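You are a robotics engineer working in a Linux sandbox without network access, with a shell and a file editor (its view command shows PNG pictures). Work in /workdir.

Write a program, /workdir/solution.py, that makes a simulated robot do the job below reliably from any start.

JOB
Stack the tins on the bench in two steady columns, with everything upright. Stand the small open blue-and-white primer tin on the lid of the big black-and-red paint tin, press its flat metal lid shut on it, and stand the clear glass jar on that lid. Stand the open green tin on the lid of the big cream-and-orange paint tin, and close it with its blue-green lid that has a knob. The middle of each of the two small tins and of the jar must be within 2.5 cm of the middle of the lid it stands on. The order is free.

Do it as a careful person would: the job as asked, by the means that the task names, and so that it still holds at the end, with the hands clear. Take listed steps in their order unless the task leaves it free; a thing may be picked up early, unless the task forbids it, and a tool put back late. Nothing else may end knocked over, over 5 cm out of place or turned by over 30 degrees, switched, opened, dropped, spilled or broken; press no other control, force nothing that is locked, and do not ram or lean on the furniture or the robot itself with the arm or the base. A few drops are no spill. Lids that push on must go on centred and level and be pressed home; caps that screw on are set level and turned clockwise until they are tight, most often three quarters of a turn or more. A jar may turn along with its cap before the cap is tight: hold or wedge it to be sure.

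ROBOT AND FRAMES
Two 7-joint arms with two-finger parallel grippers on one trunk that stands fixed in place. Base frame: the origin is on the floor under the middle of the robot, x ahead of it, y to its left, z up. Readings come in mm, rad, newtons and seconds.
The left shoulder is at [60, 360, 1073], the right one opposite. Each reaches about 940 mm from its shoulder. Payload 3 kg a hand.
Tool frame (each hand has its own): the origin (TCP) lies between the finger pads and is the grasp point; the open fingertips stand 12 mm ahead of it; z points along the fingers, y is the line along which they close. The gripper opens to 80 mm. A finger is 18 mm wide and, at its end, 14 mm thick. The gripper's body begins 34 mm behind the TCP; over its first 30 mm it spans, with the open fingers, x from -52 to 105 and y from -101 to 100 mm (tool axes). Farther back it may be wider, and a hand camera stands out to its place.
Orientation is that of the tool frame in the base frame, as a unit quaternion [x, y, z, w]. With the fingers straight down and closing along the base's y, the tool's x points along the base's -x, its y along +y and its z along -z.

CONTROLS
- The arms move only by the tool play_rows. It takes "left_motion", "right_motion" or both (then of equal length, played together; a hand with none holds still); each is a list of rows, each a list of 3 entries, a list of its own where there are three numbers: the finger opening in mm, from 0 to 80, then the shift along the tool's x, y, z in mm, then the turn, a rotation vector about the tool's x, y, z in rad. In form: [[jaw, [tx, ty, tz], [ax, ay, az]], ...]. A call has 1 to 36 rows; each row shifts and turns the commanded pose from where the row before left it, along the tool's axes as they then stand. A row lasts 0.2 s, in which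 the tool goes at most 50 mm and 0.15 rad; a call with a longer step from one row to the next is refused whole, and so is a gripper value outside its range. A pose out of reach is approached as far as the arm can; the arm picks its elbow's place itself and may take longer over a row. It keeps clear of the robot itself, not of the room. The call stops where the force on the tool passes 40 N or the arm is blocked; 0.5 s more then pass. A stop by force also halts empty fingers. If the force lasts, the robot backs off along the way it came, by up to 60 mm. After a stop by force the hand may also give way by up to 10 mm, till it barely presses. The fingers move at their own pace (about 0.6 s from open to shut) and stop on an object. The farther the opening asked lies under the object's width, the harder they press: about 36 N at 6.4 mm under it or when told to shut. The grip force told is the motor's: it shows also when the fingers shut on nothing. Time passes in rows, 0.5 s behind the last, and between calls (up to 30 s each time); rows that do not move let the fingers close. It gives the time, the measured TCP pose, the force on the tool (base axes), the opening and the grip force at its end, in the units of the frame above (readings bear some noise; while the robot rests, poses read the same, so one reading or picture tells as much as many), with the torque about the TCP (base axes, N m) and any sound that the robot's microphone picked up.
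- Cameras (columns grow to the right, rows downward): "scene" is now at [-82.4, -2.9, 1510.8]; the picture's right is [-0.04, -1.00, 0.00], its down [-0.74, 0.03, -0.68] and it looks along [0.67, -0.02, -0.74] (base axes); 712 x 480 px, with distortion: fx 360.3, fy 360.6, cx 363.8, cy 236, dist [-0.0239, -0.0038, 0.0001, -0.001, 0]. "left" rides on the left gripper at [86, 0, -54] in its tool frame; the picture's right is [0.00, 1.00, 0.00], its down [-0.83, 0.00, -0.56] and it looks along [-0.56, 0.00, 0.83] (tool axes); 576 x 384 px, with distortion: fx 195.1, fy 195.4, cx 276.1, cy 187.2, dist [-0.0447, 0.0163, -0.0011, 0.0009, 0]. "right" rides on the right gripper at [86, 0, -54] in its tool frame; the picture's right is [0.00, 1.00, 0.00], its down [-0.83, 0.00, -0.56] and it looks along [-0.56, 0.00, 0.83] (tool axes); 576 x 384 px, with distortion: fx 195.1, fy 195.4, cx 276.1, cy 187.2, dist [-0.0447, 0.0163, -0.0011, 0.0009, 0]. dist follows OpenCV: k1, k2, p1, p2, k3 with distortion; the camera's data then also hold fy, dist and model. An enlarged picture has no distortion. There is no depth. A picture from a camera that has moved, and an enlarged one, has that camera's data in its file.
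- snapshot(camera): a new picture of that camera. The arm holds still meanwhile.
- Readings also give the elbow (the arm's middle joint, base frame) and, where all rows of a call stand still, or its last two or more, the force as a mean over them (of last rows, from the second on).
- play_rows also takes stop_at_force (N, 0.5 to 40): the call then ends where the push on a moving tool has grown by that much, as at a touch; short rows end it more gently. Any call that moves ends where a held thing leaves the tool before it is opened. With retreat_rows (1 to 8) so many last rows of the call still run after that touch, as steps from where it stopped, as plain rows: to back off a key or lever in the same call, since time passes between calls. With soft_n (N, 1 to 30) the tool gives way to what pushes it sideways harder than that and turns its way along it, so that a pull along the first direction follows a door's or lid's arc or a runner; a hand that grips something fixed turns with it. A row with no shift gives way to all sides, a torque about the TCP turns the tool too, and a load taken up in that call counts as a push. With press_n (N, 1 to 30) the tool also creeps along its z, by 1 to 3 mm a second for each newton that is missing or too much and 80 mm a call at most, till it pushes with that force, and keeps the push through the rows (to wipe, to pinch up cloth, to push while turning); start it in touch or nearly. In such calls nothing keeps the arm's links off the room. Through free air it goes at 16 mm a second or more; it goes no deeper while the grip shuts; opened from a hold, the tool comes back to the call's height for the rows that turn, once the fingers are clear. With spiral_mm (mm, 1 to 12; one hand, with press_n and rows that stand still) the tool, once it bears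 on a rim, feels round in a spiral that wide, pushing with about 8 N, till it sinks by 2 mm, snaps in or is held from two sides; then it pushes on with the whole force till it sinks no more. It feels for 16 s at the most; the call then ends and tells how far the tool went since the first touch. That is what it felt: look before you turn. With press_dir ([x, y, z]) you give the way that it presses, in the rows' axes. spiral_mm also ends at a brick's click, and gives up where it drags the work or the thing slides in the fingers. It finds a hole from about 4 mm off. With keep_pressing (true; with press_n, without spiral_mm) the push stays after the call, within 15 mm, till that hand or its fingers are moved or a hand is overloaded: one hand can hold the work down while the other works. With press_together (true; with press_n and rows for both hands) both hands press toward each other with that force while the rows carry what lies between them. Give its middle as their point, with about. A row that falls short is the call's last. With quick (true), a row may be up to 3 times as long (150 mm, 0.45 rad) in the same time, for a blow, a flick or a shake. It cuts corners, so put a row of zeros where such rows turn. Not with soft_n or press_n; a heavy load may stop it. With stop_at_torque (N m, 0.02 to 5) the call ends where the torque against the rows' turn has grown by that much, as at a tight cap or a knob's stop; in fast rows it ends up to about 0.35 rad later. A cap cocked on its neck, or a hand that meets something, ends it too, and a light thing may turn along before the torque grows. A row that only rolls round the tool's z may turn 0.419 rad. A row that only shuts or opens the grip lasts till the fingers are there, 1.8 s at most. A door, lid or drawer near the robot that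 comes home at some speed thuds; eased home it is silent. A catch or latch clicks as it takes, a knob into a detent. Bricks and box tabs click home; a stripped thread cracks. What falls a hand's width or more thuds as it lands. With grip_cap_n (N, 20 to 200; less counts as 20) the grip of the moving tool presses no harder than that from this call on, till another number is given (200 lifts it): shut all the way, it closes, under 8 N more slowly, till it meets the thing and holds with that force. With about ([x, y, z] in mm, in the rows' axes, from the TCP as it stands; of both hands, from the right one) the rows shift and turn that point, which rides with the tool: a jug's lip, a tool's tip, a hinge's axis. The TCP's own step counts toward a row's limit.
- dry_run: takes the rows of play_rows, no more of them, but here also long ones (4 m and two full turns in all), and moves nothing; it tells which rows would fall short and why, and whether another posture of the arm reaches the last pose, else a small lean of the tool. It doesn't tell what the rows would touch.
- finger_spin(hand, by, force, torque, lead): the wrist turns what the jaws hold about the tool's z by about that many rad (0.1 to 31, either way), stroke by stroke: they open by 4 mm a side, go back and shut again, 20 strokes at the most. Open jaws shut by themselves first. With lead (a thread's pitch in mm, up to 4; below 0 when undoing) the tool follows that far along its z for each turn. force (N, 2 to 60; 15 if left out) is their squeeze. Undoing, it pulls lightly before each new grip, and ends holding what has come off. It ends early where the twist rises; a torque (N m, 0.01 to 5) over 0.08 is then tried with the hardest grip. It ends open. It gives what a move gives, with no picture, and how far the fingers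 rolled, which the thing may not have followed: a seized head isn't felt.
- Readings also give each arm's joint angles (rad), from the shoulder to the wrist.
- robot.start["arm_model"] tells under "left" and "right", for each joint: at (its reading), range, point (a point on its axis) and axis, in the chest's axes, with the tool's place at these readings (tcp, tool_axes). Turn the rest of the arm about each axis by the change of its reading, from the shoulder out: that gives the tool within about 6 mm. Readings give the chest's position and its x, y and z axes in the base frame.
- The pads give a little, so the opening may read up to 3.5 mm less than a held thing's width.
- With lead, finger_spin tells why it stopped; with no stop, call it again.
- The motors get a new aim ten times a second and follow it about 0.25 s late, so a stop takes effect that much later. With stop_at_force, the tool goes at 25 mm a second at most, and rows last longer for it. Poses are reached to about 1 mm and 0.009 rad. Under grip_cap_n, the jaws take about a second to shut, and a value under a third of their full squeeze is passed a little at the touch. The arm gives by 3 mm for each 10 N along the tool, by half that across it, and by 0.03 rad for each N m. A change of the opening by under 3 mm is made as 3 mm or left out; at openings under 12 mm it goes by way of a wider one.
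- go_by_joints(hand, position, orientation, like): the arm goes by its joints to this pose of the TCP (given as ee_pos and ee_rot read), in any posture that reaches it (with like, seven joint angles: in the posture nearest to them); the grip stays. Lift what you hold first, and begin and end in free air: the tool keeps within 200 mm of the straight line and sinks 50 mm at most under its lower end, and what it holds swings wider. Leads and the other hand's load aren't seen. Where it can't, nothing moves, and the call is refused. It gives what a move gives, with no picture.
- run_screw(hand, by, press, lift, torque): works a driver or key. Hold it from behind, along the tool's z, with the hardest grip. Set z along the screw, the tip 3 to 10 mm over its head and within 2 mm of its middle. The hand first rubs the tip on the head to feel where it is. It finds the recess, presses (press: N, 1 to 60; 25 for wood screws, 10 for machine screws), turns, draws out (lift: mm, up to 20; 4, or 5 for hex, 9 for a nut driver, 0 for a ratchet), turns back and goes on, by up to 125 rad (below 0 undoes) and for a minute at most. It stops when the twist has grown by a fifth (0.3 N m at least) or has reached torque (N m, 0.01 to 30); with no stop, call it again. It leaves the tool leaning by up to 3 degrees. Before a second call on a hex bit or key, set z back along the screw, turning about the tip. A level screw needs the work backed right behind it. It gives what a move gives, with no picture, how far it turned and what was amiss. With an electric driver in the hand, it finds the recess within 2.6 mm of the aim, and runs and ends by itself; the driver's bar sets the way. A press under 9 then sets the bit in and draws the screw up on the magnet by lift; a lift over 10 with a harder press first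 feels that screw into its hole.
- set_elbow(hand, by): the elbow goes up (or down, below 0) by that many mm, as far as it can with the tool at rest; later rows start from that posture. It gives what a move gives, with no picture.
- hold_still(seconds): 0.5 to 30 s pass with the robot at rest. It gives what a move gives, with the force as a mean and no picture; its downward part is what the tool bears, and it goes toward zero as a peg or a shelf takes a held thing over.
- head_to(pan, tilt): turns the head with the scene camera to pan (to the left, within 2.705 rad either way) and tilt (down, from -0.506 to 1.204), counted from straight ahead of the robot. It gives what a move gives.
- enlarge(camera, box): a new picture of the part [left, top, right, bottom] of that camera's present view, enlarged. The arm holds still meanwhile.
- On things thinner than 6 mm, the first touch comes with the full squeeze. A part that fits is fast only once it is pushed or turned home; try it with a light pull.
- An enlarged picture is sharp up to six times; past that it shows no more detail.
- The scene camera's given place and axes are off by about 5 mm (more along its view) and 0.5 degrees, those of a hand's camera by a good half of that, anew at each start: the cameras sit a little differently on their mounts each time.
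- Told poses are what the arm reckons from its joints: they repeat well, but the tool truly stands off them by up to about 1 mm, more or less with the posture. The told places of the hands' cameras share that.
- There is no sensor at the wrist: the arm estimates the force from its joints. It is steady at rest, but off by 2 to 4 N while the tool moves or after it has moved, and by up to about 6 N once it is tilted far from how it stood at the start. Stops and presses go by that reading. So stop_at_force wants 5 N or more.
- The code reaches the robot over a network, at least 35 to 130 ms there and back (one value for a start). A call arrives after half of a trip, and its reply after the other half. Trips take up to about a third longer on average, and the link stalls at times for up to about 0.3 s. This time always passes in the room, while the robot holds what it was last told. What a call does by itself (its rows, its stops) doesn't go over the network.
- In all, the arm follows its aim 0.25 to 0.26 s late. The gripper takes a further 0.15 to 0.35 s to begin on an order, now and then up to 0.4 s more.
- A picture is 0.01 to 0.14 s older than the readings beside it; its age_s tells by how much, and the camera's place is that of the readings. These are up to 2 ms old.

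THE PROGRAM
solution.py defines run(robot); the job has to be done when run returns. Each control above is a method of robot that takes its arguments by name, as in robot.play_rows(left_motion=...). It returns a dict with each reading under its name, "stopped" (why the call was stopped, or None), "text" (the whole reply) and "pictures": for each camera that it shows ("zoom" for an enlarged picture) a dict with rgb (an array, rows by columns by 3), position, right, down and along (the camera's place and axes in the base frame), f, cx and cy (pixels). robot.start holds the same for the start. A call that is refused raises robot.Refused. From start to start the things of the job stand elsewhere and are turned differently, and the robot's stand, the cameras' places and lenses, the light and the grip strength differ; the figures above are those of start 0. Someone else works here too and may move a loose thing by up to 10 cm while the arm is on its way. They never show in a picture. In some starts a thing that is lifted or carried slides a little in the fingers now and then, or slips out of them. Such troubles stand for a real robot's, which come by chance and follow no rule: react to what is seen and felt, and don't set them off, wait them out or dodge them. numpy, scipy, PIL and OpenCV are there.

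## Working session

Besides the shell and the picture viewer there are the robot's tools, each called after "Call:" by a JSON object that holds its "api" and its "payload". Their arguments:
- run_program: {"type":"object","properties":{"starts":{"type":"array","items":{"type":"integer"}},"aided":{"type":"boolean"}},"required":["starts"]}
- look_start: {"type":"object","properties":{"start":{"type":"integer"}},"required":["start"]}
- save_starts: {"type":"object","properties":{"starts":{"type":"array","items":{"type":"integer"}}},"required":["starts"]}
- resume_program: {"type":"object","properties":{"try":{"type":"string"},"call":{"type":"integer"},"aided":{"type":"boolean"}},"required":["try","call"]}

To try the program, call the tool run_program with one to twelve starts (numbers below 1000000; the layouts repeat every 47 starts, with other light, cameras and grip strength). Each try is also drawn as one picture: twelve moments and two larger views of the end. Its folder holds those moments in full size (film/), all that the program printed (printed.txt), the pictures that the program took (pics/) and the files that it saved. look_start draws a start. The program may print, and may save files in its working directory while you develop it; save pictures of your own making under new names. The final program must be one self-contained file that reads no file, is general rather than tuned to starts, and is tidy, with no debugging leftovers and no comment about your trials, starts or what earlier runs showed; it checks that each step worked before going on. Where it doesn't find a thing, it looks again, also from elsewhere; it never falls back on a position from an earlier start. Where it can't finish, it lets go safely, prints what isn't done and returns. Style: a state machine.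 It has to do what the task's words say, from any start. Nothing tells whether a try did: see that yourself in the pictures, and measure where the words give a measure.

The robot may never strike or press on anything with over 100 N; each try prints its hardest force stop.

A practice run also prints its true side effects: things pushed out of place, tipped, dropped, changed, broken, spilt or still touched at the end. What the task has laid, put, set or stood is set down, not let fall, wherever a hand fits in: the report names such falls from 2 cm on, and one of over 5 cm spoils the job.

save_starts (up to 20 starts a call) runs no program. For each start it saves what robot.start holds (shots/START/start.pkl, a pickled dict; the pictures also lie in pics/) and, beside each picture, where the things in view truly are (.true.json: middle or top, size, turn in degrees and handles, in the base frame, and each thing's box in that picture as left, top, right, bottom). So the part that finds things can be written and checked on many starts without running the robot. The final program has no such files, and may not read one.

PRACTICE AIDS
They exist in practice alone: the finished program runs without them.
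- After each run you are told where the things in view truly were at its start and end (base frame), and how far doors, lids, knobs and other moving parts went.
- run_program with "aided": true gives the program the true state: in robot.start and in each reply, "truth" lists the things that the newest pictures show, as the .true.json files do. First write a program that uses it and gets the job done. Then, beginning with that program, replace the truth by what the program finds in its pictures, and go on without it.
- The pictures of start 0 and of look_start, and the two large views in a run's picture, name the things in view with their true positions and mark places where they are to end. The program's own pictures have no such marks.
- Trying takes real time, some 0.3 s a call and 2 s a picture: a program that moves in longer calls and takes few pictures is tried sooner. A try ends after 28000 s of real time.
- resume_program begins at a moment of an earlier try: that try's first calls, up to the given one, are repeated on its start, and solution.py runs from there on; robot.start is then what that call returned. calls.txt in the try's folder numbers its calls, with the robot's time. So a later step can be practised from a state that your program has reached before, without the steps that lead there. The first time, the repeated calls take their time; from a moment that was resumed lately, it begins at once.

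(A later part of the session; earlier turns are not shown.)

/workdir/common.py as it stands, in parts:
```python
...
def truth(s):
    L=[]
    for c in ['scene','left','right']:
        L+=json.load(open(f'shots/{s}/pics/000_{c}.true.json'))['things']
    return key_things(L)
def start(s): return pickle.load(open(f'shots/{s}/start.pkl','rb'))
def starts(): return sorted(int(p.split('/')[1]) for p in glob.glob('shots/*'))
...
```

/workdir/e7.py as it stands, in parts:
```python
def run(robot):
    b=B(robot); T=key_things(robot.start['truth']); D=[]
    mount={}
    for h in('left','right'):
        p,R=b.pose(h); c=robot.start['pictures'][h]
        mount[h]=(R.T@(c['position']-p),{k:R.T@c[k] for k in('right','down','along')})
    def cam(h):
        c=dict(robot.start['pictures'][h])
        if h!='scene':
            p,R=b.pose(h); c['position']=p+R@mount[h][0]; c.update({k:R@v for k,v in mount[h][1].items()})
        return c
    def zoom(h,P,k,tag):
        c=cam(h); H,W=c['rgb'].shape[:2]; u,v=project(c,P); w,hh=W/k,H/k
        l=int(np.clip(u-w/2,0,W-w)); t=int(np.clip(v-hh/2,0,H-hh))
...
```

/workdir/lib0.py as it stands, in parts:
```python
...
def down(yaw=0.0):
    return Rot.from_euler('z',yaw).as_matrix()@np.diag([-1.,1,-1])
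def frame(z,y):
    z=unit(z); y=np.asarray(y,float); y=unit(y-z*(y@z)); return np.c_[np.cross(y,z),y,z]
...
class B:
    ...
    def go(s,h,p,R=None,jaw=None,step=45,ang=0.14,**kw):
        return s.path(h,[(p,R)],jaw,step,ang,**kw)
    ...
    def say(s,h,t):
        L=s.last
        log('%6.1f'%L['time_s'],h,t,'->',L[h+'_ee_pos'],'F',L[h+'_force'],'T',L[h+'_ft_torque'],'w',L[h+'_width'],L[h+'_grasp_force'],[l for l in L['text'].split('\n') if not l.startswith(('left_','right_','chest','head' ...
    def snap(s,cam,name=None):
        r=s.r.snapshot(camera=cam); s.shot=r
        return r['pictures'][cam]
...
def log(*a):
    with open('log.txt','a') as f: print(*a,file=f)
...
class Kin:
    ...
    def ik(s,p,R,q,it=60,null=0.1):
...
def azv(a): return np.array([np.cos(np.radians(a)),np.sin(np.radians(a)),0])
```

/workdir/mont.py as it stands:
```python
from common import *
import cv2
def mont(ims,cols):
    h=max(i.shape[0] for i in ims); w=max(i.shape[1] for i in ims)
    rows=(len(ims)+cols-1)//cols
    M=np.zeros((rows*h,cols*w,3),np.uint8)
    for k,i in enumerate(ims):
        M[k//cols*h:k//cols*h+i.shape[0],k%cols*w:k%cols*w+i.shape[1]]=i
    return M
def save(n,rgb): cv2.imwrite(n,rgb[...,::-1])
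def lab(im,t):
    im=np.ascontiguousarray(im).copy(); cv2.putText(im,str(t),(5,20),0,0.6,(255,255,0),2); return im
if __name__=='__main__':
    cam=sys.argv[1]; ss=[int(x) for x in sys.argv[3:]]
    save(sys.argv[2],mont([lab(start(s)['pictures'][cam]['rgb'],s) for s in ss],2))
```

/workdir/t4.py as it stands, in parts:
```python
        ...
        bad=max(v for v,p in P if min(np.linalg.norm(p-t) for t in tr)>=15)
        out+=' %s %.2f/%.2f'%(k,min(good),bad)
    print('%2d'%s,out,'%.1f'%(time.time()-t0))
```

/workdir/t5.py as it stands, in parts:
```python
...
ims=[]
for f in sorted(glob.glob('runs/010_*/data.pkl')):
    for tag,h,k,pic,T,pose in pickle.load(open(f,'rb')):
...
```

View /workdir/v/a.png

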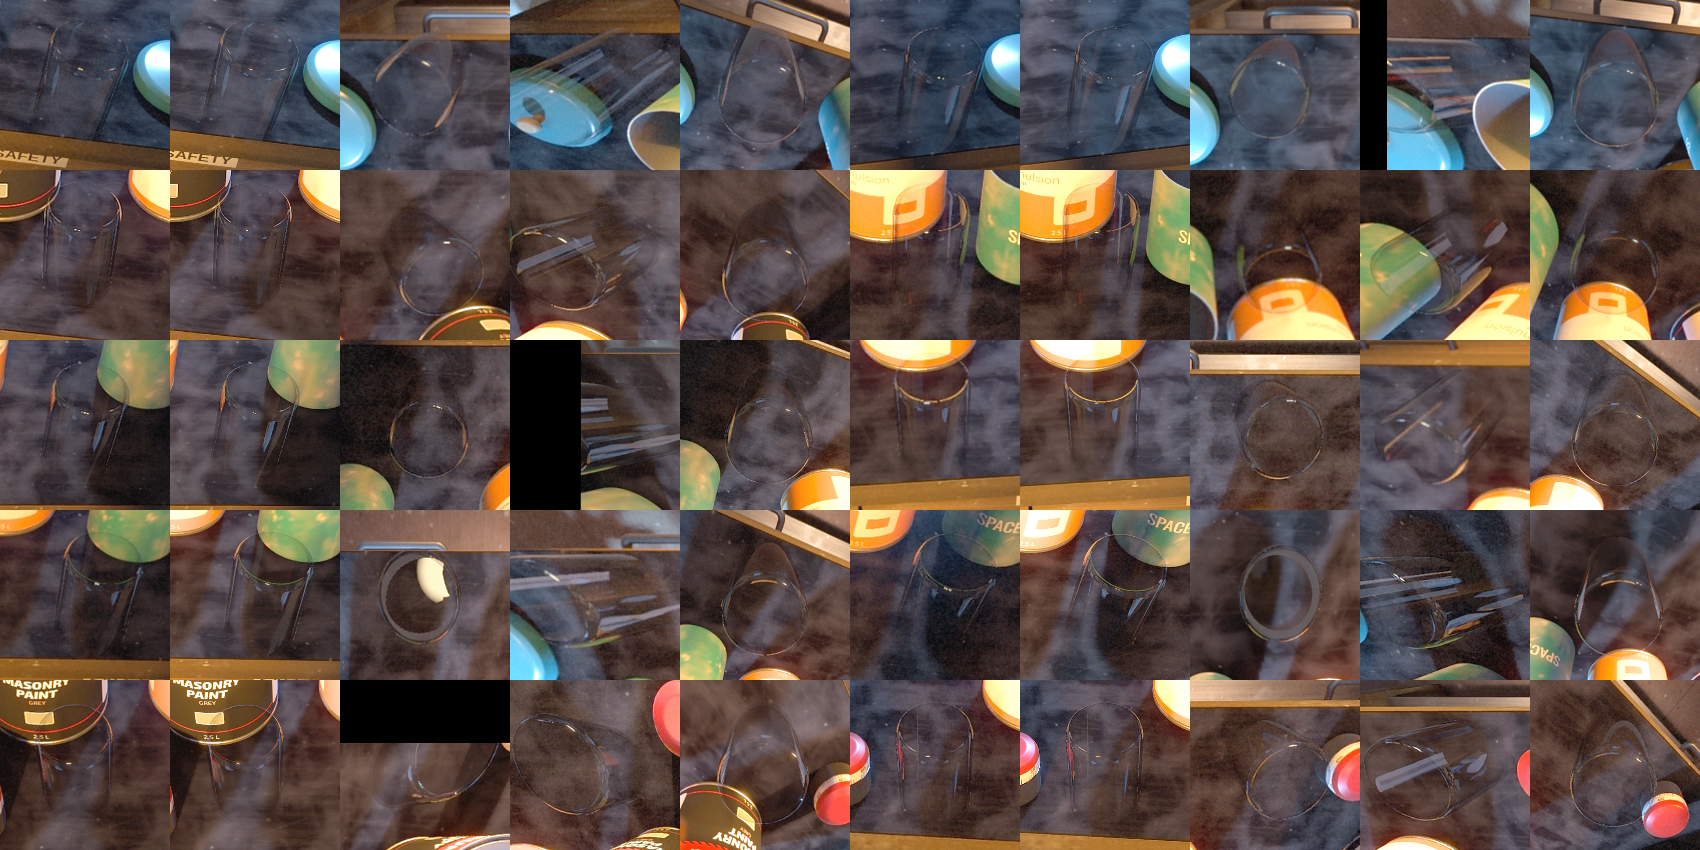

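```bash
cd /workdir; cat > vis.py <<'E'
import cv2
import numpy as np
from collections import namedtuple
from functools import cached_property
from scipy import ndimage
BENCH=762.
UP=np.array([0,0,1.])
Shape=namedtuple('Shape','radius height rings wall')
BIG=Shape(74.,161.,((23.,160.),(63.,161.),(70.,161.),(74.5,157.)),157.)
SHAPES={
 'black':BIG,'cream':BIG,
 'primer':Shape(53.,117.,((53.3,117.),(45.5,116.)),117.),
 'green':Shape(53.,135.,((52.7,135.),),135.),
 'jar':Shape(37.7,110.,((37.,109.5),),110.),
 'flid':Shape(52.5,3.5,((49.5,3.5),(42.,3.),(16.3,2.)),0.),
 'klid':Shape(56.,44.,((55.5,16.),(11.,40.)),16.),
 'timer':Shape(31.,58.,((31.,53.),),53.),
}
PAR=dict(sig=0.9,fl=1.5)
def tensor(im,sigma):
    im=cv2.GaussianBlur(im,(0,0),sigma)
    gx,gy=cv2.Scharr(im,-1,1,0,scale=1/32),cv2.Scharr(im,-1,0,1,scale=1/32)
    t=np.stack([(gx*gx-gy*gy).mean(-1),(2*gx*gy).mean(-1),(gx*gx+gy*gy).mean(-1)],-1)
    return cv2.GaussianBlur(t,(0,0),sigma)
def edge_field(im,sigma,seen=None):
    t=tensor(im,sigma); e=t[...,2]
    floor=PAR['fl']*np.percentile(e if seen is None else e[seen],40)+0.05
    c,s=t[...,0]/(e+floor),t[...,1]/(e+floor); m=np.hypot(c,s)+1e-6
    F=np.stack([c,s,(c*c-s*s)/m,2*c*s/m],-1).astype('f')
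    return F if seen is None else F*seen[...,None]
def harmonics(a): return 0.5*np.stack([np.cos(2*a),np.sin(2*a),np.cos(4*a),np.sin(4*a)],-1)
def ring_map(field,r):
    g=np.arange(-int(r)-2,int(r)+3); X,Y=np.meshgrid(g,g); w=np.clip(1.5-abs(np.hypot(X,Y)-r),0,1); w/=w.sum()
    K=(w[...,None]*harmonics(np.arctan2(Y,X))).astype('f')
    return sum(cv2.filter2D(field[...,i],-1,K[...,i],borderType=cv2.BORDER_CONSTANT) for i in range(4))
def peaks(S,xs,ys,n,sep):
    m=(S==ndimage.maximum_filter(S,sep))&(S>0.03); i,j=np.nonzero(m); o=np.argsort(-S[i,j])[:n]
    return [(float(S[i[k],j[k]]),np.array([xs[j[k]],ys[i[k]]])) for k in o]
def arc(r,z,a):
    c,s=np.cos(a),np.sin(a); return np.c_[r*c,r*s,np.full_like(a,z)],np.c_[-s,c,0*a]
class View:
    def __init__(s,pic):
        s.rgb=pic['rgb']; s.eye=np.array(pic['position'],float)
        s.axes=np.array([pic['right'],pic['down'],pic['along']],float)
        s.f=np.array([pic['f'],pic.get('fy',pic['f'])]); s.c=np.array([pic['cx'],pic['cy']]); s.dist=pic.get('dist')
        s.tone=np.sqrt(s.rgb.astype(np.float32)+10)*16
    @cached_property
    def edges(s): return edge_field(s.tone,PAR['sig'])
    def project(s,P):
        d=(np.asarray(P,float)-s.eye)@s.axes.T
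        depth=np.maximum(d[...,2],1e-3)
        x,y=np.clip(d[...,0]/depth,-2.2,2.2),np.clip(d[...,1]/depth,-2.2,2.2)
        if s.dist is not None:
            k1,k2,p1,p2,k3=map(float,s.dist); r2=np.minimum(x*x+y*y,3.6); g=1+r2*(k1+r2*(k2+r2*k3))
            x,y=x*g+2*p1*x*y+p2*(r2+2*x*x),y*g+p1*(r2+2*y*y)+2*p2*x*y
        return np.stack([x,y],-1)*s.f+s.c
    def inside(s,uv):
        h,w=s.rgb.shape[:2]
        return (uv[...,0]>1)&(uv[...,0]<w-2)&(uv[...,1]>1)&(uv[...,1]<h-2)
    def pitch(s,P): return max((np.asarray(P)-s.eye)@s.axes[2],20)/s.f[0]
    def rings(s,shape,z0,xs,ys):
        X,Y=np.meshgrid(xs,ys); res=xs[1]-xs[0]; S=0; last=None
        blur=0.4*res/s.pitch([xs.mean(),ys.mean(),z0+shape.height])
        tone=cv2.GaussianBlur(s.tone,(0,0),blur) if blur>0.5 else s.tone
        for r,z in shape.rings:
            if last is None or abs(z-last)>res:
                uv=s.project(np.stack([X,Y,np.full_like(X,z0+z)],-1)); ok=s.inside(uv); last=z
                if not ok.any(): return np.zeros(X.shape,'f')
                F=edge_field(cv2.remap(tone,uv.astype('f'),None,1,borderMode=cv2.BORDER_REPLICATE),0.8,ok)
            S=S+ring_map(F,r/res)
        return S/len(shape.rings)
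    def outline(s,shape,foot):
        parts=[arc(r,z,np.linspace(0,2*np.pi,120,endpoint=False)) for r,z in shape.rings]
        weights=[1/len(parts)]*len(parts)
        d=s.eye-foot; far=np.hypot(*d[:2])
        if shape.wall and far>1.15*shape.radius:
            a,half=np.arctan2(d[1],d[0]),np.arccos(shape.radius/far)
            parts.append(arc(shape.radius,0.5,a+np.linspace(-half,half,50))); weights.append(0.25*half)
            z=np.linspace(0.1,0.9,25)*shape.wall
            parts.append((np.vstack([arc(shape.radius,h,a+np.array([-half,half]))[0] for h in z]),np.tile(UP,(50,1)))); weights.append(0.3*half*min(1,shape.wall/100))
        return np.vstack([p for p,_ in parts]),np.vstack([t for _,t in parts]),np.concatenate([np.full(len(p),w/len(p)) for (p,_),w in zip(parts,weights)])/sum(weights)
    def polish(s,shape,foot,span):
        P,T,W=s.outline(shape,foot)
        t=s.project(foot+P+T)-s.project(foot+P-T)
        H=harmonics(np.arctan2(t[:,0],-t[:,1]))*W[:,None]
        g=np.linspace(-1,1,9); G=np.stack([*np.meshgrid(g,g),np.zeros((9,9))],-1).reshape(-1,3)
        for k in(1,0.3):
            feet=foot+G*span*k
            S=(cv2.remap(s.edges,s.project(feet[:,None]+P).astype('f'),None,1)*H).sum((1,2))
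            foot=feet[S.argmax()]
        return float(S.max()),foot
    def find(s,shape,near,span,n=6):
        res=float(np.clip(s.pitch(near+shape.height*UP),0.7,3))
        xs,ys=(np.arange(c-span,c+span,res) for c in near[:2])
        S=s.rings(shape,near[2],xs,ys)
        return sorted((s.polish(shape,np.r_[p,near[2]],2.2*res) for v,p in peaks(S,xs,ys,n,int(10/res))),key=lambda x:-x[0])
E
cat > t6.py <<'E'
from mont import *
from vis import *
import time,collections
R=collections.defaultdict(list); t0=time.time()
for f in sorted(glob.glob('runs/010_*/data.pkl')):
    for tag,h,k,pic,T,pose in pickle.load(open(f,'rb')):
        kind=tag.split('_')[0]
        if len(sys.argv)>1 and kind not in sys.argv[1:]: continue
        v=View(pic); c=np.r_[T[kind]['centre'][:2],BENCH]
        C=v.find(SHAPES[kind],c,300 if tag=='jar' else 200,25)
        tol=25 if h=='scene' else 12
        oth=[T[n]['centre'][:2] for n in('black','cream')] if kind in('black','cream') else [c[:2]]
        g=max([(sc,tuple(p-c)) for sc,p in C if np.linalg.norm(p-c)<tol]+[(0,(0,0,0))]); bad=max([sc for sc,p in C if min(np.linalg.norm(p[:2]-o) for o in oth)>=tol]+[0])
        R[tag,h if tag=='jar' else '',k].append((g[0],bad,np.linalg.norm(g[1])))
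for k,v in R.items():
    v=np.array(v); o=np.argsort(v[:,0]-v[:,1])[:8]
    print(k,' '.join('%.2f/%.2f'%tuple(x[:2]) for x in v[o]),'mean %.2f err %.1f max %.1f'%(v[:,0].mean(),v[:,2].mean(),v[:,2].max()))
print(time.time()-t0)
E
python3 t6.py
```

```text
('jar', 'scene', 3) 0.34/0.46 0.27/0.30 0.34/0.36 0.38/0.38 0.40/0.38 0.30/0.27 0.33/0.28 0.38/0.29 mean 0.36 err 11.1 max 20.4
('primer', '', 5) 0.73/0.41 0.81/0.41 0.71/0.24 0.82/0.35 0.80/0.31 0.82/0.31 0.74/0.23 0.76/0.25 mean 0.79 err 9.5 max 16.8
('green', '', 5) 0.82/0.39 0.90/0.34 0.94/0.32 0.97/0.33 0.98/0.28 0.93/0.22 0.95/0.24 0.94/0.22 mean 0.93 err 10.6 max 17.6
('flid', '', 5) 0.80/0.35 0.83/0.31 0.82/0.24 0.81/0.23 0.82/0.22 0.86/0.24 0.87/0.23 0.87/0.22 mean 0.85 err 9.6 max 19.8
('klid', '', 5) 0.73/0.34 0.85/0.39 0.84/0.37 0.79/0.30 0.81/0.31 0.84/0.34 0.78/0.27 0.83/0.31 mean 0.81 err 11.8 max 18.3
('black', '', 5) 0.68/0.26 0.79/0.29 0.74/0.23 0.76/0.21 0.76/0.19 0.77/0.19 0.77/0.19 0.78/0.19 mean 0.77 err 9.3 max 20.1
('cream', '', 5) 0.57/0.10 0.78/0.24 0.68/0.13 0.75/0.19 0.76/0.20 0.72/0.14 0.77/0.18 0.76/0.17 mean 0.75 err 10.6 max 20.3
('jar', 'scene', 5) 0.45/0.34 0.40/0.25 0.41/0.25 0.44/0.27 0.50/0.31 0.53/0.27 0.53/0.25 0.58/0.30 mean 0.51 err 10.7 max 18.1
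('jar', 'right', 2.5) 0.45/0.46 0.26/0.27 0.46/0.45 0.45/0.42 0.41/0.34 0.43/0.36 0.45/0.32 0.43/0.30 mean 0.47 err 3.1 max 6.2
('jar', 'left', 2.5) 0.00/0.33 0.00/0.32 0.33/0.38 0.31/0.34 0.30/0.29 0.39/0.34 0.44/0.36 0.49/0.31 mean 0.32 err 3.5 max 11.7
('primer_hover', '', 1.7) 0.89/0.23 0.92/0.21 0.94/0.23 0.94/0.21 0.92/0.17 0.94/0.19 0.93/0.18 0.94/0.19 mean 0.92 err 2.9 max 4.4
('primer_wide', '', 1) 0.88/0.25 0.89/0.23 0.90/0.24 0.92/0.24 0.92/0.24 0.91/0.23 0.91/0.23 0.91/0.22 mean 0.90 err 2.9 max 4.7
('flid_hover', '', 1.7) 0.62/0.24 0.72/0.29 0.71/0.26 0.71/0.21 0.80/0.28 0.70/0.16 0.79/0.26 0.80/0.25 mean 0.87 err 2.9 max 6.4
('flid_wide', '', 1) 0.60/0.37 0.64/0.25 0.84/0.36 0.80/0.29 0.83/0.31 0.83/0.30 0.87/0.32 0.80/0.22 mean 0.79 err 3.1 max 5.9
('jar_hover', '', 1.7) 0.43/0.37 0.52/0.45 0.53/0.45 0.43/0.34 0.47/0.35 0.46/0.31 0.47/0.30 0.49/0.27 mean 0.49 err 3.0 max 5.2
('jar_wide', '', 1) 0.32/0.52 0.26/0.39 0.38/0.51 0.33/0.42 0.32/0.40 0.32/0.36 0.32/0.31 0.35/0.30 mean 0.34 err 2.8 max 5.2
('green_hover', '', 1.7) 0.70/0.28 0.75/0.32 0.94/0.40 0.76/0.20 0.86/0.30 0.92/0.35 0.89/0.32 0.98/0.41 mean 0.93 err 3.2 max 6.2
('green_wide', '', 1) 0.93/0.44 0.89/0.40 0.92/0.41 0.89/0.34 0.93/0.37 0.87/0.31 0.94/0.38 0.94/0.33 mean 0.92 err 3.6 max 5.4
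('klid_hover', '', 1.7) 0.64/0.35 0.67/0.34 0.73/0.35 0.77/0.39 0.81/0.41 0.80/0.40 0.83/0.38 0.87/0.41 mean 0.78 err 3.0 max 5.6
('klid_wide', '', 1) 0.70/0.40 0.69/0.37 0.73/0.41 0.67/0.35 0.77/0.42 0.79/0.43 0.74/0.37 0.79/0.40 mean 0.76 err 3.1 max 6.3
61.53450846672058
```

```bash
cd /workdir; cat > t7.py <<'E'
from mont import *
from vis import *
ims=[]
def draw(v,sh,foot,im,col):
    for u in v.project(foot+v.outline(sh,foot)[0])[::3]: cv2.circle(im,(int(u[0]),int(u[1])),1,col,-1)
if __name__=='__main__':
  for f in sorted(glob.glob('runs/010_*/data.pkl')):
    for tag,h,k,pic,T,pose in pickle.load(open(f,'rb')):
        if (tag,h,k) not in(('jar','scene',3),('jar','right',2.5)) and tag!='jar_hover': continue
        v=View(pic); c=np.r_[T['jar']['centre'][:2],BENCH]; sh=SHAPES['jar']
        C=v.find(sh,c,300 if tag=='jar' else 200,25)
        g=[x for x in C if np.linalg.norm(x[1]-c)<25][0]; b=[x for x in C if np.linalg.norm(x[1]-c)>=25]
        im=np.clip(v.tone*1.4-60,0,255).astype('u1')
        for x in b[:3]: draw(v,sh,x[1],im,(255,0,255) if x is b[0] else (0,255,255))
        ims.append((g[0]-b[0][0],lab(cv2.resize(im,(576,384),interpolation=cv2.INTER_AREA),'%.2f %.2f %.2f'%(g[0],b[0][0],b[2][0]))))
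  ims.sort(key=lambda x:x[0])
  save('v/a.png',mont([i for _,i in ims[:9]],3))
E
python3 t7.py
```

```text
(no output)
```

View /workdir/v/a.png

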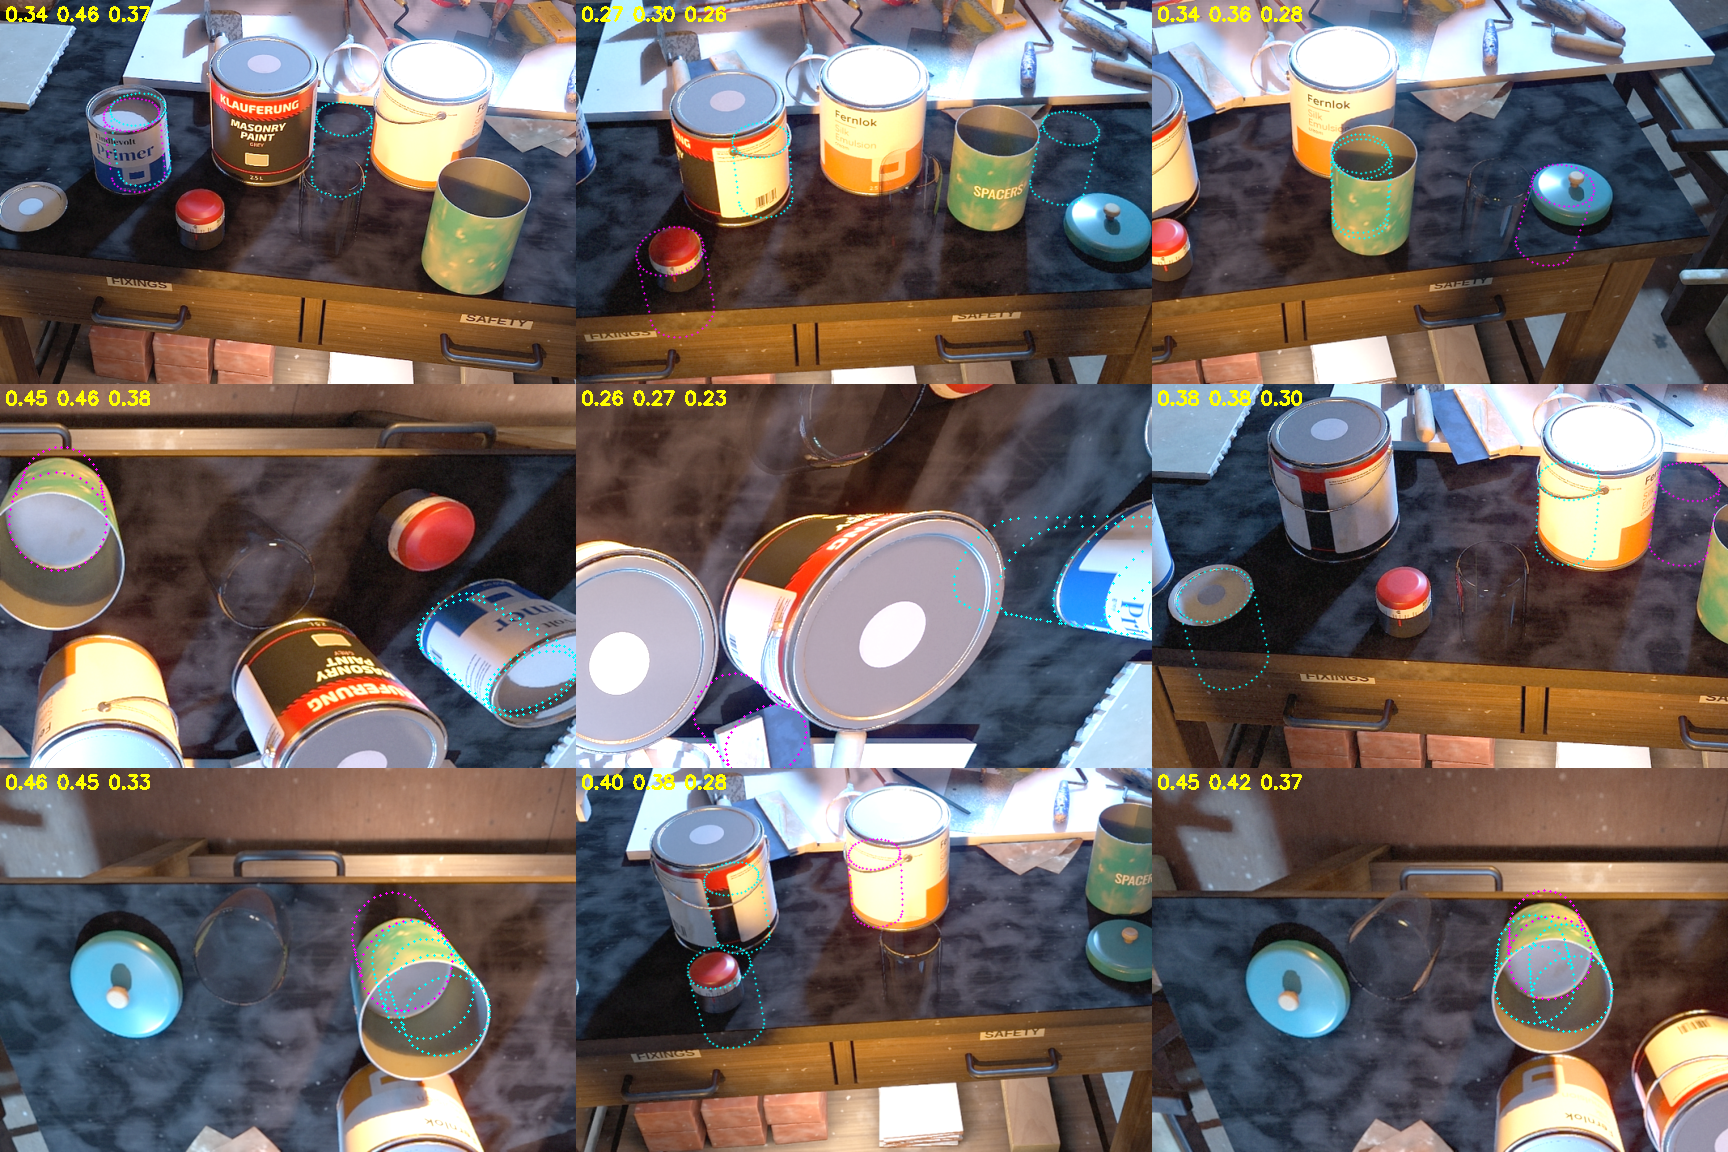

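```bash
cd /workdir; python3 - <<'E'
s=open('vis.py').read()
s=s.replace("""def edge_field(im,sigma,seen=None):
    t=tensor(im,sigma); e=t[...,2]
    floor=PAR['fl']*np.percentile(e if seen is None else e[seen],40)+0.05
""","""def edge_field(im,sigma,seen=None,clear=False):
    steps=0
    if clear:
        plain=cv2.medianBlur(np.clip(im-10,0,255).astype('u1'),PAR['med']).astype('f')+10
        steps=PAR['st']*tensor(plain,sigma,PAR['sm'])[...,2]
        if PAR['sub']: im=im-plain
    t=tensor(im,sigma,PAR['sm'] if clear else sigma); e=t[...,2]
    floor=PAR['fl']*np.percentile(e if seen is None else e[seen],40)+0.05+steps
""")
s=s.replace("def tensor(im,sigma):","def tensor(im,sigma,pool):").replace("return cv2.GaussianBlur(t,(0,0),sigma)","return cv2.GaussianBlur(t,(0,0),pool)")
s=s.replace("PAR=dict(sig=0.9,fl=1.5)","PAR=dict(sig=0.9,fl=1.5,med=7,st=1,sm=0.9,sub=1)")
s=s.replace("BORDER_REPLICATE),0.8,ok)","BORDER_REPLICATE),0.8,ok,shape is SHAPES['jar'])")
s=s.replace("    def project(s,P):","    @cached_property\n    def lines(s): return edge_field(s.tone,PAR['sig'],clear=True)\n    def project(s,P):")
s=s.replace("cv2.remap(s.edges,","cv2.remap(s.lines if shape is SHAPES['jar'] else s.edges,")
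s=s.replace("weights.append(0.25*half)","weights.append(0.25*half*(shape is not SHAPES['jar']))")
open('vis.py','w').write(s)
E
cat > t8.py <<'E'
from mont import *
from vis import *
import collections
D=[]
for f in sorted(glob.glob('runs/010_*/data.pkl')):
    for tag,h,k,pic,T,pose in pickle.load(open(f,'rb')):
        if (tag,h) in(('jar','scene'),('jar','right')) or tag=='jar_hover':
            if '43' in f and (tag,h)==('jar','right') or 'start4/' in f and (tag,h)==('jar','right'): continue
            D.append((tag,h,k,pic,T))
def ev(**kw):
    old=dict(PAR); PAR.update(kw); R=collections.defaultdict(list)
    for tag,h,k,pic,T in D:
        v=View(pic); c=np.r_[T['jar']['centre'][:2],BENCH]; sh=SHAPES['jar']
        C=v.find(sh,c,250 if k in(3,2.5) else 170,12)
        R[k].append((max([x[0] for x in C if np.linalg.norm(x[1]-c)<25]+[0]),max(x[0] for x in C if np.linalg.norm(x[1]-c)>=25)))
    print(kw,' | '.join('%s: %.2f(%.2f)/%.2f(%.2f)'%(k,np.mean(v,0)[0],np.min(v,0)[0],np.mean(v,0)[1],np.max(v,0)[1]) for k,v in R.items()),flush=True); PAR.update(old)
if __name__=='__main__':
    ev(); ev(sub=0,st=4); ev(sub=0,st=4,sm=1.6); ev(sm=1.6); ev(sm=1.6,fl=0.5); ev(sm=1.6,med=11); ev(sm=1.6,sig=0.6); ev(sm=1.6,st=0.3); ev(sm=2.2,fl=0.5,med=11)
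E
time python3 t8.py
```

```text
{} 3: 0.37(0.20)/0.18(0.24) | 5: 0.49(0.33)/0.16(0.22) | 2.5: 0.40(0.26)/0.20(0.26) | 1.7: 0.42(0.31)/0.17(0.20)
{'sub': 0, 'st': 4} 3: 0.29(0.16)/0.16(0.23) | 5: 0.41(0.28)/0.15(0.17) | 2.5: 0.33(0.24)/0.19(0.21) | 1.7: 0.35(0.26)/0.15(0.18)
{'sub': 0, 'st': 4, 'sm': 1.6} 3: 0.27(0.14)/0.16(0.21) | 5: 0.40(0.24)/0.14(0.18) | 2.5: 0.32(0.24)/0.18(0.21) | 1.7: 0.35(0.26)/0.15(0.17)
{'sm': 1.6} 3: 0.37(0.19)/0.17(0.21) | 5: 0.49(0.34)/0.16(0.22) | 2.5: 0.40(0.27)/0.20(0.27) | 1.7: 0.42(0.30)/0.16(0.21)
{'sm': 1.6, 'fl': 0.5} 3: 0.39(0.20)/0.17(0.21) | 5: 0.51(0.37)/0.16(0.18) | 2.5: 0.42(0.28)/0.20(0.27) | 1.7: 0.44(0.32)/0.17(0.21)
{'sm': 1.6, 'med': 11} 3: 0.40(0.26)/0.20(0.25) | 5: 0.55(0.41)/0.18(0.24) | 2.5: 0.47(0.39)/0.26(0.32) | 1.7: 0.50(0.41)/0.20(0.24)
{'sm': 1.6, 'sig': 0.6} 3: 0.42(0.26)/0.18(0.23) | 5: 0.53(0.36)/0.17(0.23) | 2.5: 0.44(0.31)/0.21(0.30) | 1.7: 0.45(0.33)/0.17(0.21)
{'sm': 1.6, 'st': 0.3} 3: 0.42(0.26)/0.20(0.24) | 5: 0.56(0.40)/0.19(0.25) | 2.5: 0.47(0.35)/0.24(0.32) | 1.7: 0.49(0.40)/0.19(0.23)
{'sm': 2.2, 'fl': 0.5, 'med': 11} 3: 0.42(0.26)/0.21(0.25) | 5: 0.56(0.41)/0.19(0.25) | 2.5: 0.49(0.40)/0.26(0.33) | 1.7: 0.53(0.44)/0.20(0.23)
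real	1m9.554s
user	1m8.056s
sys	0m2.277s
```

```bash
cd /workdir; cat > t9.py <<'E'
from t8 import *
PAR.update(sm=1.8,sig=0.6,fl=0.4,med=9,st=0.6)
ev(); ev(sig=0.45); ev(med=7,st=0.4); ev(med=5,st=0.3);ev(med=7,st=0.4,sm=2.5); 
for r,z in((36.3,109.5),(37.7,109.5)):
    SHAPES['jar']=Shape(37.7,110.,((r,z),),110.); ev()
for r in(36.5,38.5):
    SHAPES['jar']=Shape(r,110.,((37,109.5),),110.); ev()
E
python3 t9.py
```

```text
{} 3: 0.49(0.33)/0.22(0.27) | 5: 0.61(0.47)/0.20(0.24) | 2.5: 0.54(0.43)/0.27(0.35) | 1.7: 0.55(0.47)/0.21(0.25)
{'sig': 0.45} 3: 0.51(0.36)/0.23(0.27) | 5: 0.62(0.47)/0.21(0.24) | 2.5: 0.55(0.45)/0.27(0.36) | 1.7: 0.56(0.47)/0.21(0.26)
{'med': 7, 'st': 0.4} 3: 0.49(0.33)/0.22(0.26) | 5: 0.60(0.44)/0.20(0.23) | 2.5: 0.52(0.40)/0.25(0.34) | 1.7: 0.53(0.43)/0.20(0.24)
{'med': 5, 'st': 0.3} 3: 0.47(0.32)/0.19(0.24) | 5: 0.55(0.36)/0.17(0.21) | 2.5: 0.45(0.29)/0.19(0.29) | 1.7: 0.44(0.30)/0.15(0.20)
{'med': 7, 'st': 0.4, 'sm': 2.5} 3: 0.47(0.30)/0.22(0.27) | 5: 0.59(0.45)/0.20(0.24) | 2.5: 0.51(0.38)/0.25(0.33) | 1.7: 0.53(0.43)/0.19(0.23)
{} 3: 0.49(0.33)/0.22(0.26) | 5: 0.61(0.47)/0.20(0.24) | 2.5: 0.54(0.45)/0.27(0.35) | 1.7: 0.55(0.47)/0.21(0.26)
{} 3: 0.48(0.32)/0.22(0.27) | 5: 0.60(0.46)/0.21(0.28) | 2.5: 0.53(0.42)/0.27(0.35) | 1.7: 0.55(0.45)/0.21(0.26)
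{} 3: 0.49(0.33)/0.22(0.27) | 5: 0.63(0.49)/0.20(0.23) | 2.5: 0.54(0.44)/0.27(0.35) | 1.7: 0.56(0.47)/0.21(0.25)
{} 3: 0.48(0.33)/0.22(0.26) | 5: 0.59(0.44)/0.20(0.25) | 2.5: 0.53(0.43)/0.27(0.35) | 1.7: 0.54(0.46)/0.21(0.25)
```

```bash
cd /workdir; cat > t10.py <<'E'
from mont import *
from vis import *
from scipy.spatial.transform import Rotation as Rot
from scipy.optimize import least_squares
np.set_printoptions(precision=1,suppress=True,linewidth=170)
SHAPES['jar']=Shape(36.8,110.,((36.7,109.5),),110.)
for f in sorted(glob.glob('runs/010_*/data.pkl')):
    O={'left':[],'right':[]}
    for tag,h,k,pic,T,pose in pickle.load(open(f,'rb')):
        if 'hover' not in tag: continue
        kind=tag.split('_')[0]; v=View(pic); c=np.r_[T[kind]['centre'][:2],BENCH]; sh=SHAPES[kind]
        PAR.update(dict(sm=1.8,sig=0.5,fl=0.4,med=9,st=0.6) if kind=='jar' else dict(sig=0.9,fl=float(sys.argv[1])))
        sc,p=v.find(sh,c,100,3)[0]
        O[h].append((kind,v.eye,pose[1],p+sh.rings[0][1]*UP,c))
    for h,key in(('left','flid'),('right','green')):
        def corr(x,o):
            _,eye,R,p,c=o; d=R@Rot.from_rotvec(x[3:6]).apply(R.T@(p-eye)); e=eye+R@x[:3]; return (e+d*(p[2]-e[2])/d[2])[:2]
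        cal=[o for o in O[h] if o[0]==key]
        def res(x):
            P=np.array([corr(x,o) for o in cal]); return np.r_[((P-P.mean(0))/0.6).ravel(),x[:3]/2.5,x[3:]/0.004]
        r=least_squares(res,np.zeros(6),x_scale=[1,1,1,.002,.002,.002])
        print(f[14:16],h[0],r.x[:3],'|',' '.join('%s%s'%(o[0][0],corr(r.x,o)-o[4][:2]) for o in O[h]))
E
python3 t10.py 30
```

```text
15 l [-1.2  0.8 -0.7] | p[-1.2  1.4] f[-0.4  1. ] f[-0.2  1. ] f[-0.1  1.5] f[-0.7  1. ]
15 r [-2.7  0.4 -0.8] | j[-0.4 -1.1] g[ 0.8 -2.2] g[ 1.  -2.4] g[ 1.  -2.1] g[ 0.7 -2.3] k[ 0.2 -2. ]
16 l [-0.6  1.   0.6] | p[ 0.1 -0.7] f[1.9 1.7] f[1.9 1.1] f[2.5 1.1] f[2.5 1.3]
16 r [0.3 0.1 0.4] | j[-0.5 -0.8] g[-1.3 -1. ] g[-1.1 -0.9] g[-1.1 -0.7] g[-1.5 -0.8] k[-0.  -0.7]
2/ l [-1.1  0.  -0.4] | p[-2.6  0.1] f[-0.4 -0.8] f[ 0.  -0.9] f[-0.1 -0.1] f[-0.4 -0.5]
2/ r [ 2.  -0.3  0.8] | j[1.9 1.8] g[1.2 0.6] g[1.3 0.6] g[1.2 0.7] g[1.8 0.9] k[1.4 0.7]
25 l [ 0.6  1.8 -0.1] | p[0.5 0.7] f[1.  0.9] f[1.1 1.1] f[0.9 0.9] f[0.7 1.2]
25 r [-0.7 -0.9  0.2] | j[-1.2 -2.2] g[-1.4 -2.2] g[-1.3 -2.6] g[-1.2 -2.2] g[-0.8 -2.2] k[-1.9 -2.2]
28 l [2.6 2.9 0.3] | p[-1.7 -0.8] f[-1.3 -1.2] f[-1.1 -0.6] f[-1.9 -0.7] f[-1.6 -1. ]
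28 r [-1.7 -2.2 -3.3] | j[-0.6  1.4] g[1.  0.2] g[0.5 1. ] g[-0.6  0. ] g[0.4 0.4] k[-0.3  1.2]
32 l [ 1.2 -2.7  0.1] | p[-2.2 -0.2] f[-0.8 -0.7] f[-0.9 -0.4] f[-1.  -0.4] f[-1.2 -0.6]
32 r [-0.1 -0.5  0.6] | j[-0.8 -1.6] g[ 0.2 -1.3] g[ 0.  -1.2] g[ 0.4 -1.1] g[-0.8 -1.7] k[-0.5 -0.5]
34 l [ 2.6 -0.7  0.2] | p[-0.6  0.6] f[0.3 0.2] f[0.1 0.7] f[-0.2  0.2] f[-0.4  0.3]
34 r [ 0.7 -0.8 -2.2] | j[ 0.6 -2.3] g[-0.5 -2.6] g[-0.  -1.4] g[-2.3  0.1] g[-0.3 -2.7] k[-1.  -2.2]
4/ l [1.1 0.9 0.2] | p[-0.1  0.1] f[ 1.  -0.6] f[ 1.1 -0.5] f[ 1.1 -0.7] f[ 0.9 -0.3]
4/ r [-0.3 -1.5  0.6] | j[-0.7  1. ] g[-1.7  0.7] g[-1.8  0.6] g[-1.4  0.7] g[-2.2  0.4] k[-0.9  1.2]
43 l [ 1.4  2.5 -0. ] | p[-1.7 -0.1] f[-0.9 -0.9] f[-1.5 -0.7] f[-1.2 -1.9] f[-1.6 -1.5]
43 r [-4.7  1.3 -0.6] | j[ 2.3 -0. ] g[0.9 0.5] g[ 1.1 -0.1] g[1.8 0.1] g[0.8 0.5] k[0.4 0.5]
9/ l [ 1.1  0.7 -0.4] | p[-0.5 -0.6] f[ 0.3 -0.5] f[0.2 0. ] f[-0.2 -0.2] f[-0.5 -0.6]
9/ r [0.8 2.5 0.5] | j[-0.1  1.4] g[-1.1  0.4] g[-0.7  0.6] g[-0.9  0.8] g[-1.2  0.8] k[-1.7  0.9]
```

```bash
cd /workdir; cat > t11.py <<'E'
from mont import *
from vis import *
np.set_printoptions(precision=2,suppress=True,linewidth=170)
def label(v,sh,foot):
    d=v.eye-foot; a,z=np.meshgrid(np.arctan2(d[1],d[0])+np.linspace(-1.25,1.25,60),np.linspace(0.04,0.94,40)*sh.wall)
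    uv=v.project(foot+np.stack([sh.radius*np.cos(a),sh.radius*np.sin(a),z],-1))
    return cv2.remap(v.rgb,uv.astype('f'),None,1).astype(float)+4
R={}
for s in starts():
    T=truth(s); v=View(start(s)['pictures']['scene'])
    for k in('black','cream','primer','green'):
        sh=SHAPES[k]; c=np.r_[T[k]['centre'][:2],BENCH]
        C=[x for x in v.find(sh,c,130) if np.linalg.norm(x[1]-c)<30]
        L=label(v,sh,C[0][1]); r,g,b=L[...,0],L[...,1],L[...,2]
        red=r/g
        top=np.percentile(red[33:39].mean(0),92); mid=np.percentile(r[20:30].mean(0),8)/np.percentile(r,95)
        low=np.percentile(red[3:12].mean(0),92)
        gr=np.median((g/np.sqrt(r*b))[15:])
        R.setdefault(k,[]).append((top,mid,top/low,gr))
for k,v in R.items(): print(k,'\n',np.percentile(v,[0,5,50,95,100],axis=0).T)
E
python3 t11.py
```

```text
black 
 [[ 2.11  3.51  5.21  8.98 10.62]
 [ 0.05  0.07  0.17  0.26  0.29]
 [ 1.03  1.53  2.31  4.32  6.18]
 [ 0.85  0.87  0.93  1.17  1.22]]
cream 
 [[1.24 1.3  1.36 1.47 1.49]
 [0.29 0.39 0.67 0.79 0.91]
 [0.46 0.47 0.49 0.58 0.85]
 [0.96 1.05 1.12 1.19 1.2 ]]
primer 
 [[1.06 1.13 1.26 1.44 1.55]
 [0.2  0.36 0.52 0.81 0.83]
 [0.8  0.97 1.08 1.44 1.5 ]
 [0.9  0.91 0.95 1.02 1.11]]
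green 
 [[0.96 1.   1.13 1.32 1.43]
 [0.19 0.22 0.41 0.51 0.61]
 [0.75 0.78 0.88 1.32 1.36]
 [1.09 1.17 1.37 1.46 1.57]]
```

```bash
cd /workdir; cat > t12.py <<'E'
from mont import *
from vis import *
np.set_printoptions(precision=2,suppress=True,linewidth=170)
def line_scores(v,origin,angles,offsets,reach=220):
    out=[]
    t=np.linspace(-reach,reach,110)
    for a in angles:
        n=np.array([np.cos(a),np.sin(a),0]); al=np.cross(UP,n)
        P=origin-offsets[:,None,None]*n+t[None,:,None]*al
        uv=v.project(P); d=np.gradient(uv,axis=1)
        S=(cv2.remap(v.edges,uv.astype('f'),None,1)*harmonics(np.arctan2(d[...,0],-d[...,1]))).sum((1,2))
        out.append(S/np.maximum(v.inside(uv).sum(1),40))
    return np.array(out)
ims=[]
for f in sorted(glob.glob('runs/010_*/data.pkl')):
    o=''
    for tag,h,k,pic,T,pose in pickle.load(open(f,'rb')):
        if tag not in('flid_wide','flid','flid_hover'): continue
        v=View(pic); c=np.r_[T['flid']['centre'][:2],BENCH]; c=v.find(SHAPES['flid'],c,100)[0][1]
        A=np.radians(np.arange(-3,3,0.4)); O=np.arange(10,200,0.7)
        S=line_scores(v,c,A,O); m=S.max(0); pk=[(int(O[i]),round(m[i],2)) for i in np.nonzero((m==ndimage.maximum_filter1d(m,7))&(m>0.35))[0]]
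        o+=' | '+' '.join('%d:%.2f'%x for x in pk[:2])
        if tag=='flid_wide': ims.append(cv2.resize(np.clip(v.tone*1.4-60,0,255).astype('u1'),(345,230)))
    print(f[14:16],o)
save('v/a.png',mont(ims,5))
E
python3 t12.py
```

```text
15  | 79:0.92 106:0.72 | 79:0.95 | 79:0.96 152:0.41 | 79:0.87 90:0.72 | 79:0.96 | 79:0.90
16  | 78:0.97 105:0.69 | 82:0.94 | 81:0.97 166:0.42 | 82:0.90 88:0.49 | 80:0.97 | 79:0.93
2/  | 80:0.92 108:0.76 | 79:0.96 | 80:0.97 160:0.53 | 81:0.92 85:0.52 | 79:0.97 | 80:0.96
25  | 81:0.96 107:0.69 | 79:0.95 | 77:0.98 159:0.55 | 78:0.96 84:0.52 | 78:0.98 | 77:0.93
28  | 79:0.98 105:0.67 | 78:0.94 | 79:0.98 165:0.47 | 79:0.96 84:0.54 | 78:0.96 | 78:0.94
32  | 82:0.97 110:0.78 | 79:0.97 | 79:0.97 149:0.43 | 79:0.95 84:0.52 | 79:0.98 | 78:0.94
34  | 79:0.96 105:0.70 | 78:0.92 | 77:0.96 | 79:0.91 85:0.43 | 77:0.95 | 78:0.91
4/  | 79:0.95 88:0.43 | 78:0.88 | 80:0.97 166:0.46 | 79:0.87 86:0.39 | 79:0.97 | 79:0.93
43  | 80:0.99 97:0.79 | 79:0.91 184:0.88 | 77:0.95 153:0.43 | 79:0.87 84:0.49 | 77:0.95 | 77:0.91
9/  | 80:0.95 105:0.66 | 78:0.97 | 77:0.99 156:0.59 | 78:0.95 89:0.74 | 78:0.98 | 79:0.94
```

View /workdir/v/a.png

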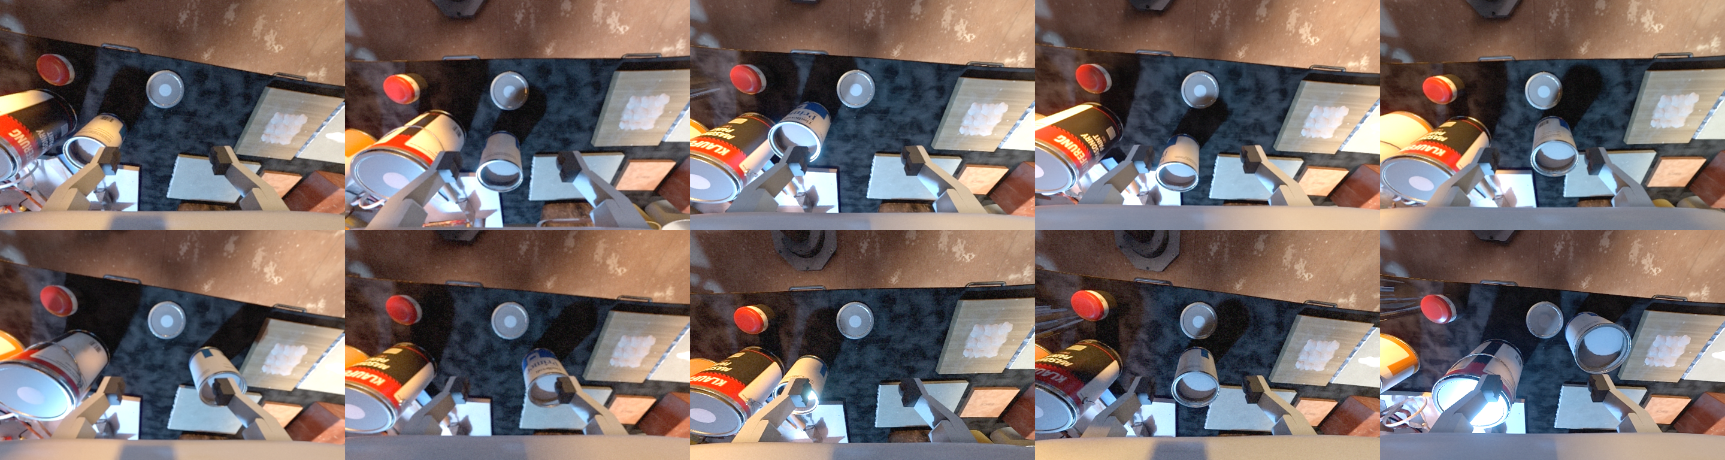

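```bash
cd /workdir
cat > e8.py <<'E'
def run(robot):
    b=B(robot); K=Kin(robot.start,'left'); h='left'
    r=robot.head_to(pan=0.6,tilt=1.2); log(list(r['pictures'])); b.snap('scene')
    b.go('right',[430,-430,1180],down())
    for y,az in((400,-30),(400,-48),(480,-40),(300,35),(300,48)):
        c=np.array([342,y,764.]); a=azv(az); R=frame(a,-Z if az<0 else Z); P=c-a*50
        seed=[-0.8,0.9,0,2.5,1.8,1.4,-1.8] if az<0 else [0.8,0.9,0,2.5,-1.8,1.4,1.4]
        S=P-a*30+130*Z
        q,e=K.ik(S,R,seed); log(y,az,np.round(q,2),e)
        if e>1: continue
        try: b.last=robot.go_by_joints(hand=h,position=list(S),orientation=list(Rot.from_matrix(R).as_quat()),like=list(q))
        except robot.Refused as x: log('refused',x); continue
        b.say(h,'joints'); log(b.last['left_joint angles'])
        g=np.array([560,100,1070.]); a2=azv(-75 if az<0 else 25)
        rows=b.rows(h,[(P-a*30,R),(P,R),(P+130*Z,R),(g-a2*70,frame(a2,R[:,1]))],n=1)
        r=robot.dry_run(left_motion=rows); log({k:v for k,v in r.items() if k not in('truth',)})
        b.snap('scene')
E
cat lib0.py e8.py > solution.py
```

```text
(no output)
```

Call:
{"api": "run_program", "payload": {"starts": [43], "aided": true}}

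```text
start 43: the program ran to its end; ended at 18 s after 18 calls; force stops 0; side effects: none; picture: runs/011_start43/film.png
truly, at the start (base frame, mm): primer tin middle [527.0, 407.0, 820.0], turned 70.0 degrees; lid middle [560.0, 100.0, 921.0], turned -90.0 degrees; lid middle [400.0, 400.0, 764.0], turned -90.0 degrees; brush jar middle [418.0, 54.0, 817.0], turned -30.0 degrees; spacer tin middle [375.0, -248.0, 829.0], turned 132.0 degrees; lid middle [580.0, -100.0, 921.0], turned -90.0 degrees; lid middle [420.0, -400.0, 784.0], turned -90.0 degrees; masonry paint tin middle [560.0, 100.0, 840.0], turned -90.0 degrees; dial middle [380.0, 160.0, 810.0], turned to 0.0 degrees (shut 0.0, open 355.0); setting timer middle [380.0, 160.0, 779.0], turned -90.0 degrees; emulsion tin middle [580.0, -100.0, 840.0], turned -90.0 degrees
truly, at the end (base frame, mm): primer tin middle [527.0, 407.0, 820.0], turned 70.0 degrees; lid middle [560.0, 100.0, 921.0], turned -90.0 degrees; lid middle [400.0, 400.0, 764.0], turned -90.0 degrees; brush jar middle [418.0, 54.0, 817.0], turned -30.0 degrees; spacer tin middle [375.0, -248.0, 829.0], turned 132.0 degrees; lid middle [580.0, -100.0, 921.0], turned -90.0 degrees; lid middle [420.0, -400.0, 784.0], turned -90.0 degrees; dial middle [380.0, 160.0, 810.0], turned to 0.0 degrees (shut 0.0, open 355.0); setting timer middle [380.0, 160.0, 779.0], turned -90.0 degrees; masonry paint tin middle [560.0, 100.0, 840.0], turned -90.0 degrees; fixings drawer middle [535.0, 242.0, 634.0], slid to 0.0 (shut 0.0, open 330.0)
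truly, parts that move: dial turns from 0 (shut) to 355 (open) degrees: 0 at the start, 0 to 0 on the way, 0 at the end; fixings drawer slides from 0 (shut) to 330 (open) mm: 0 at the start, 0 to 0 on the way, 0 at the end
```

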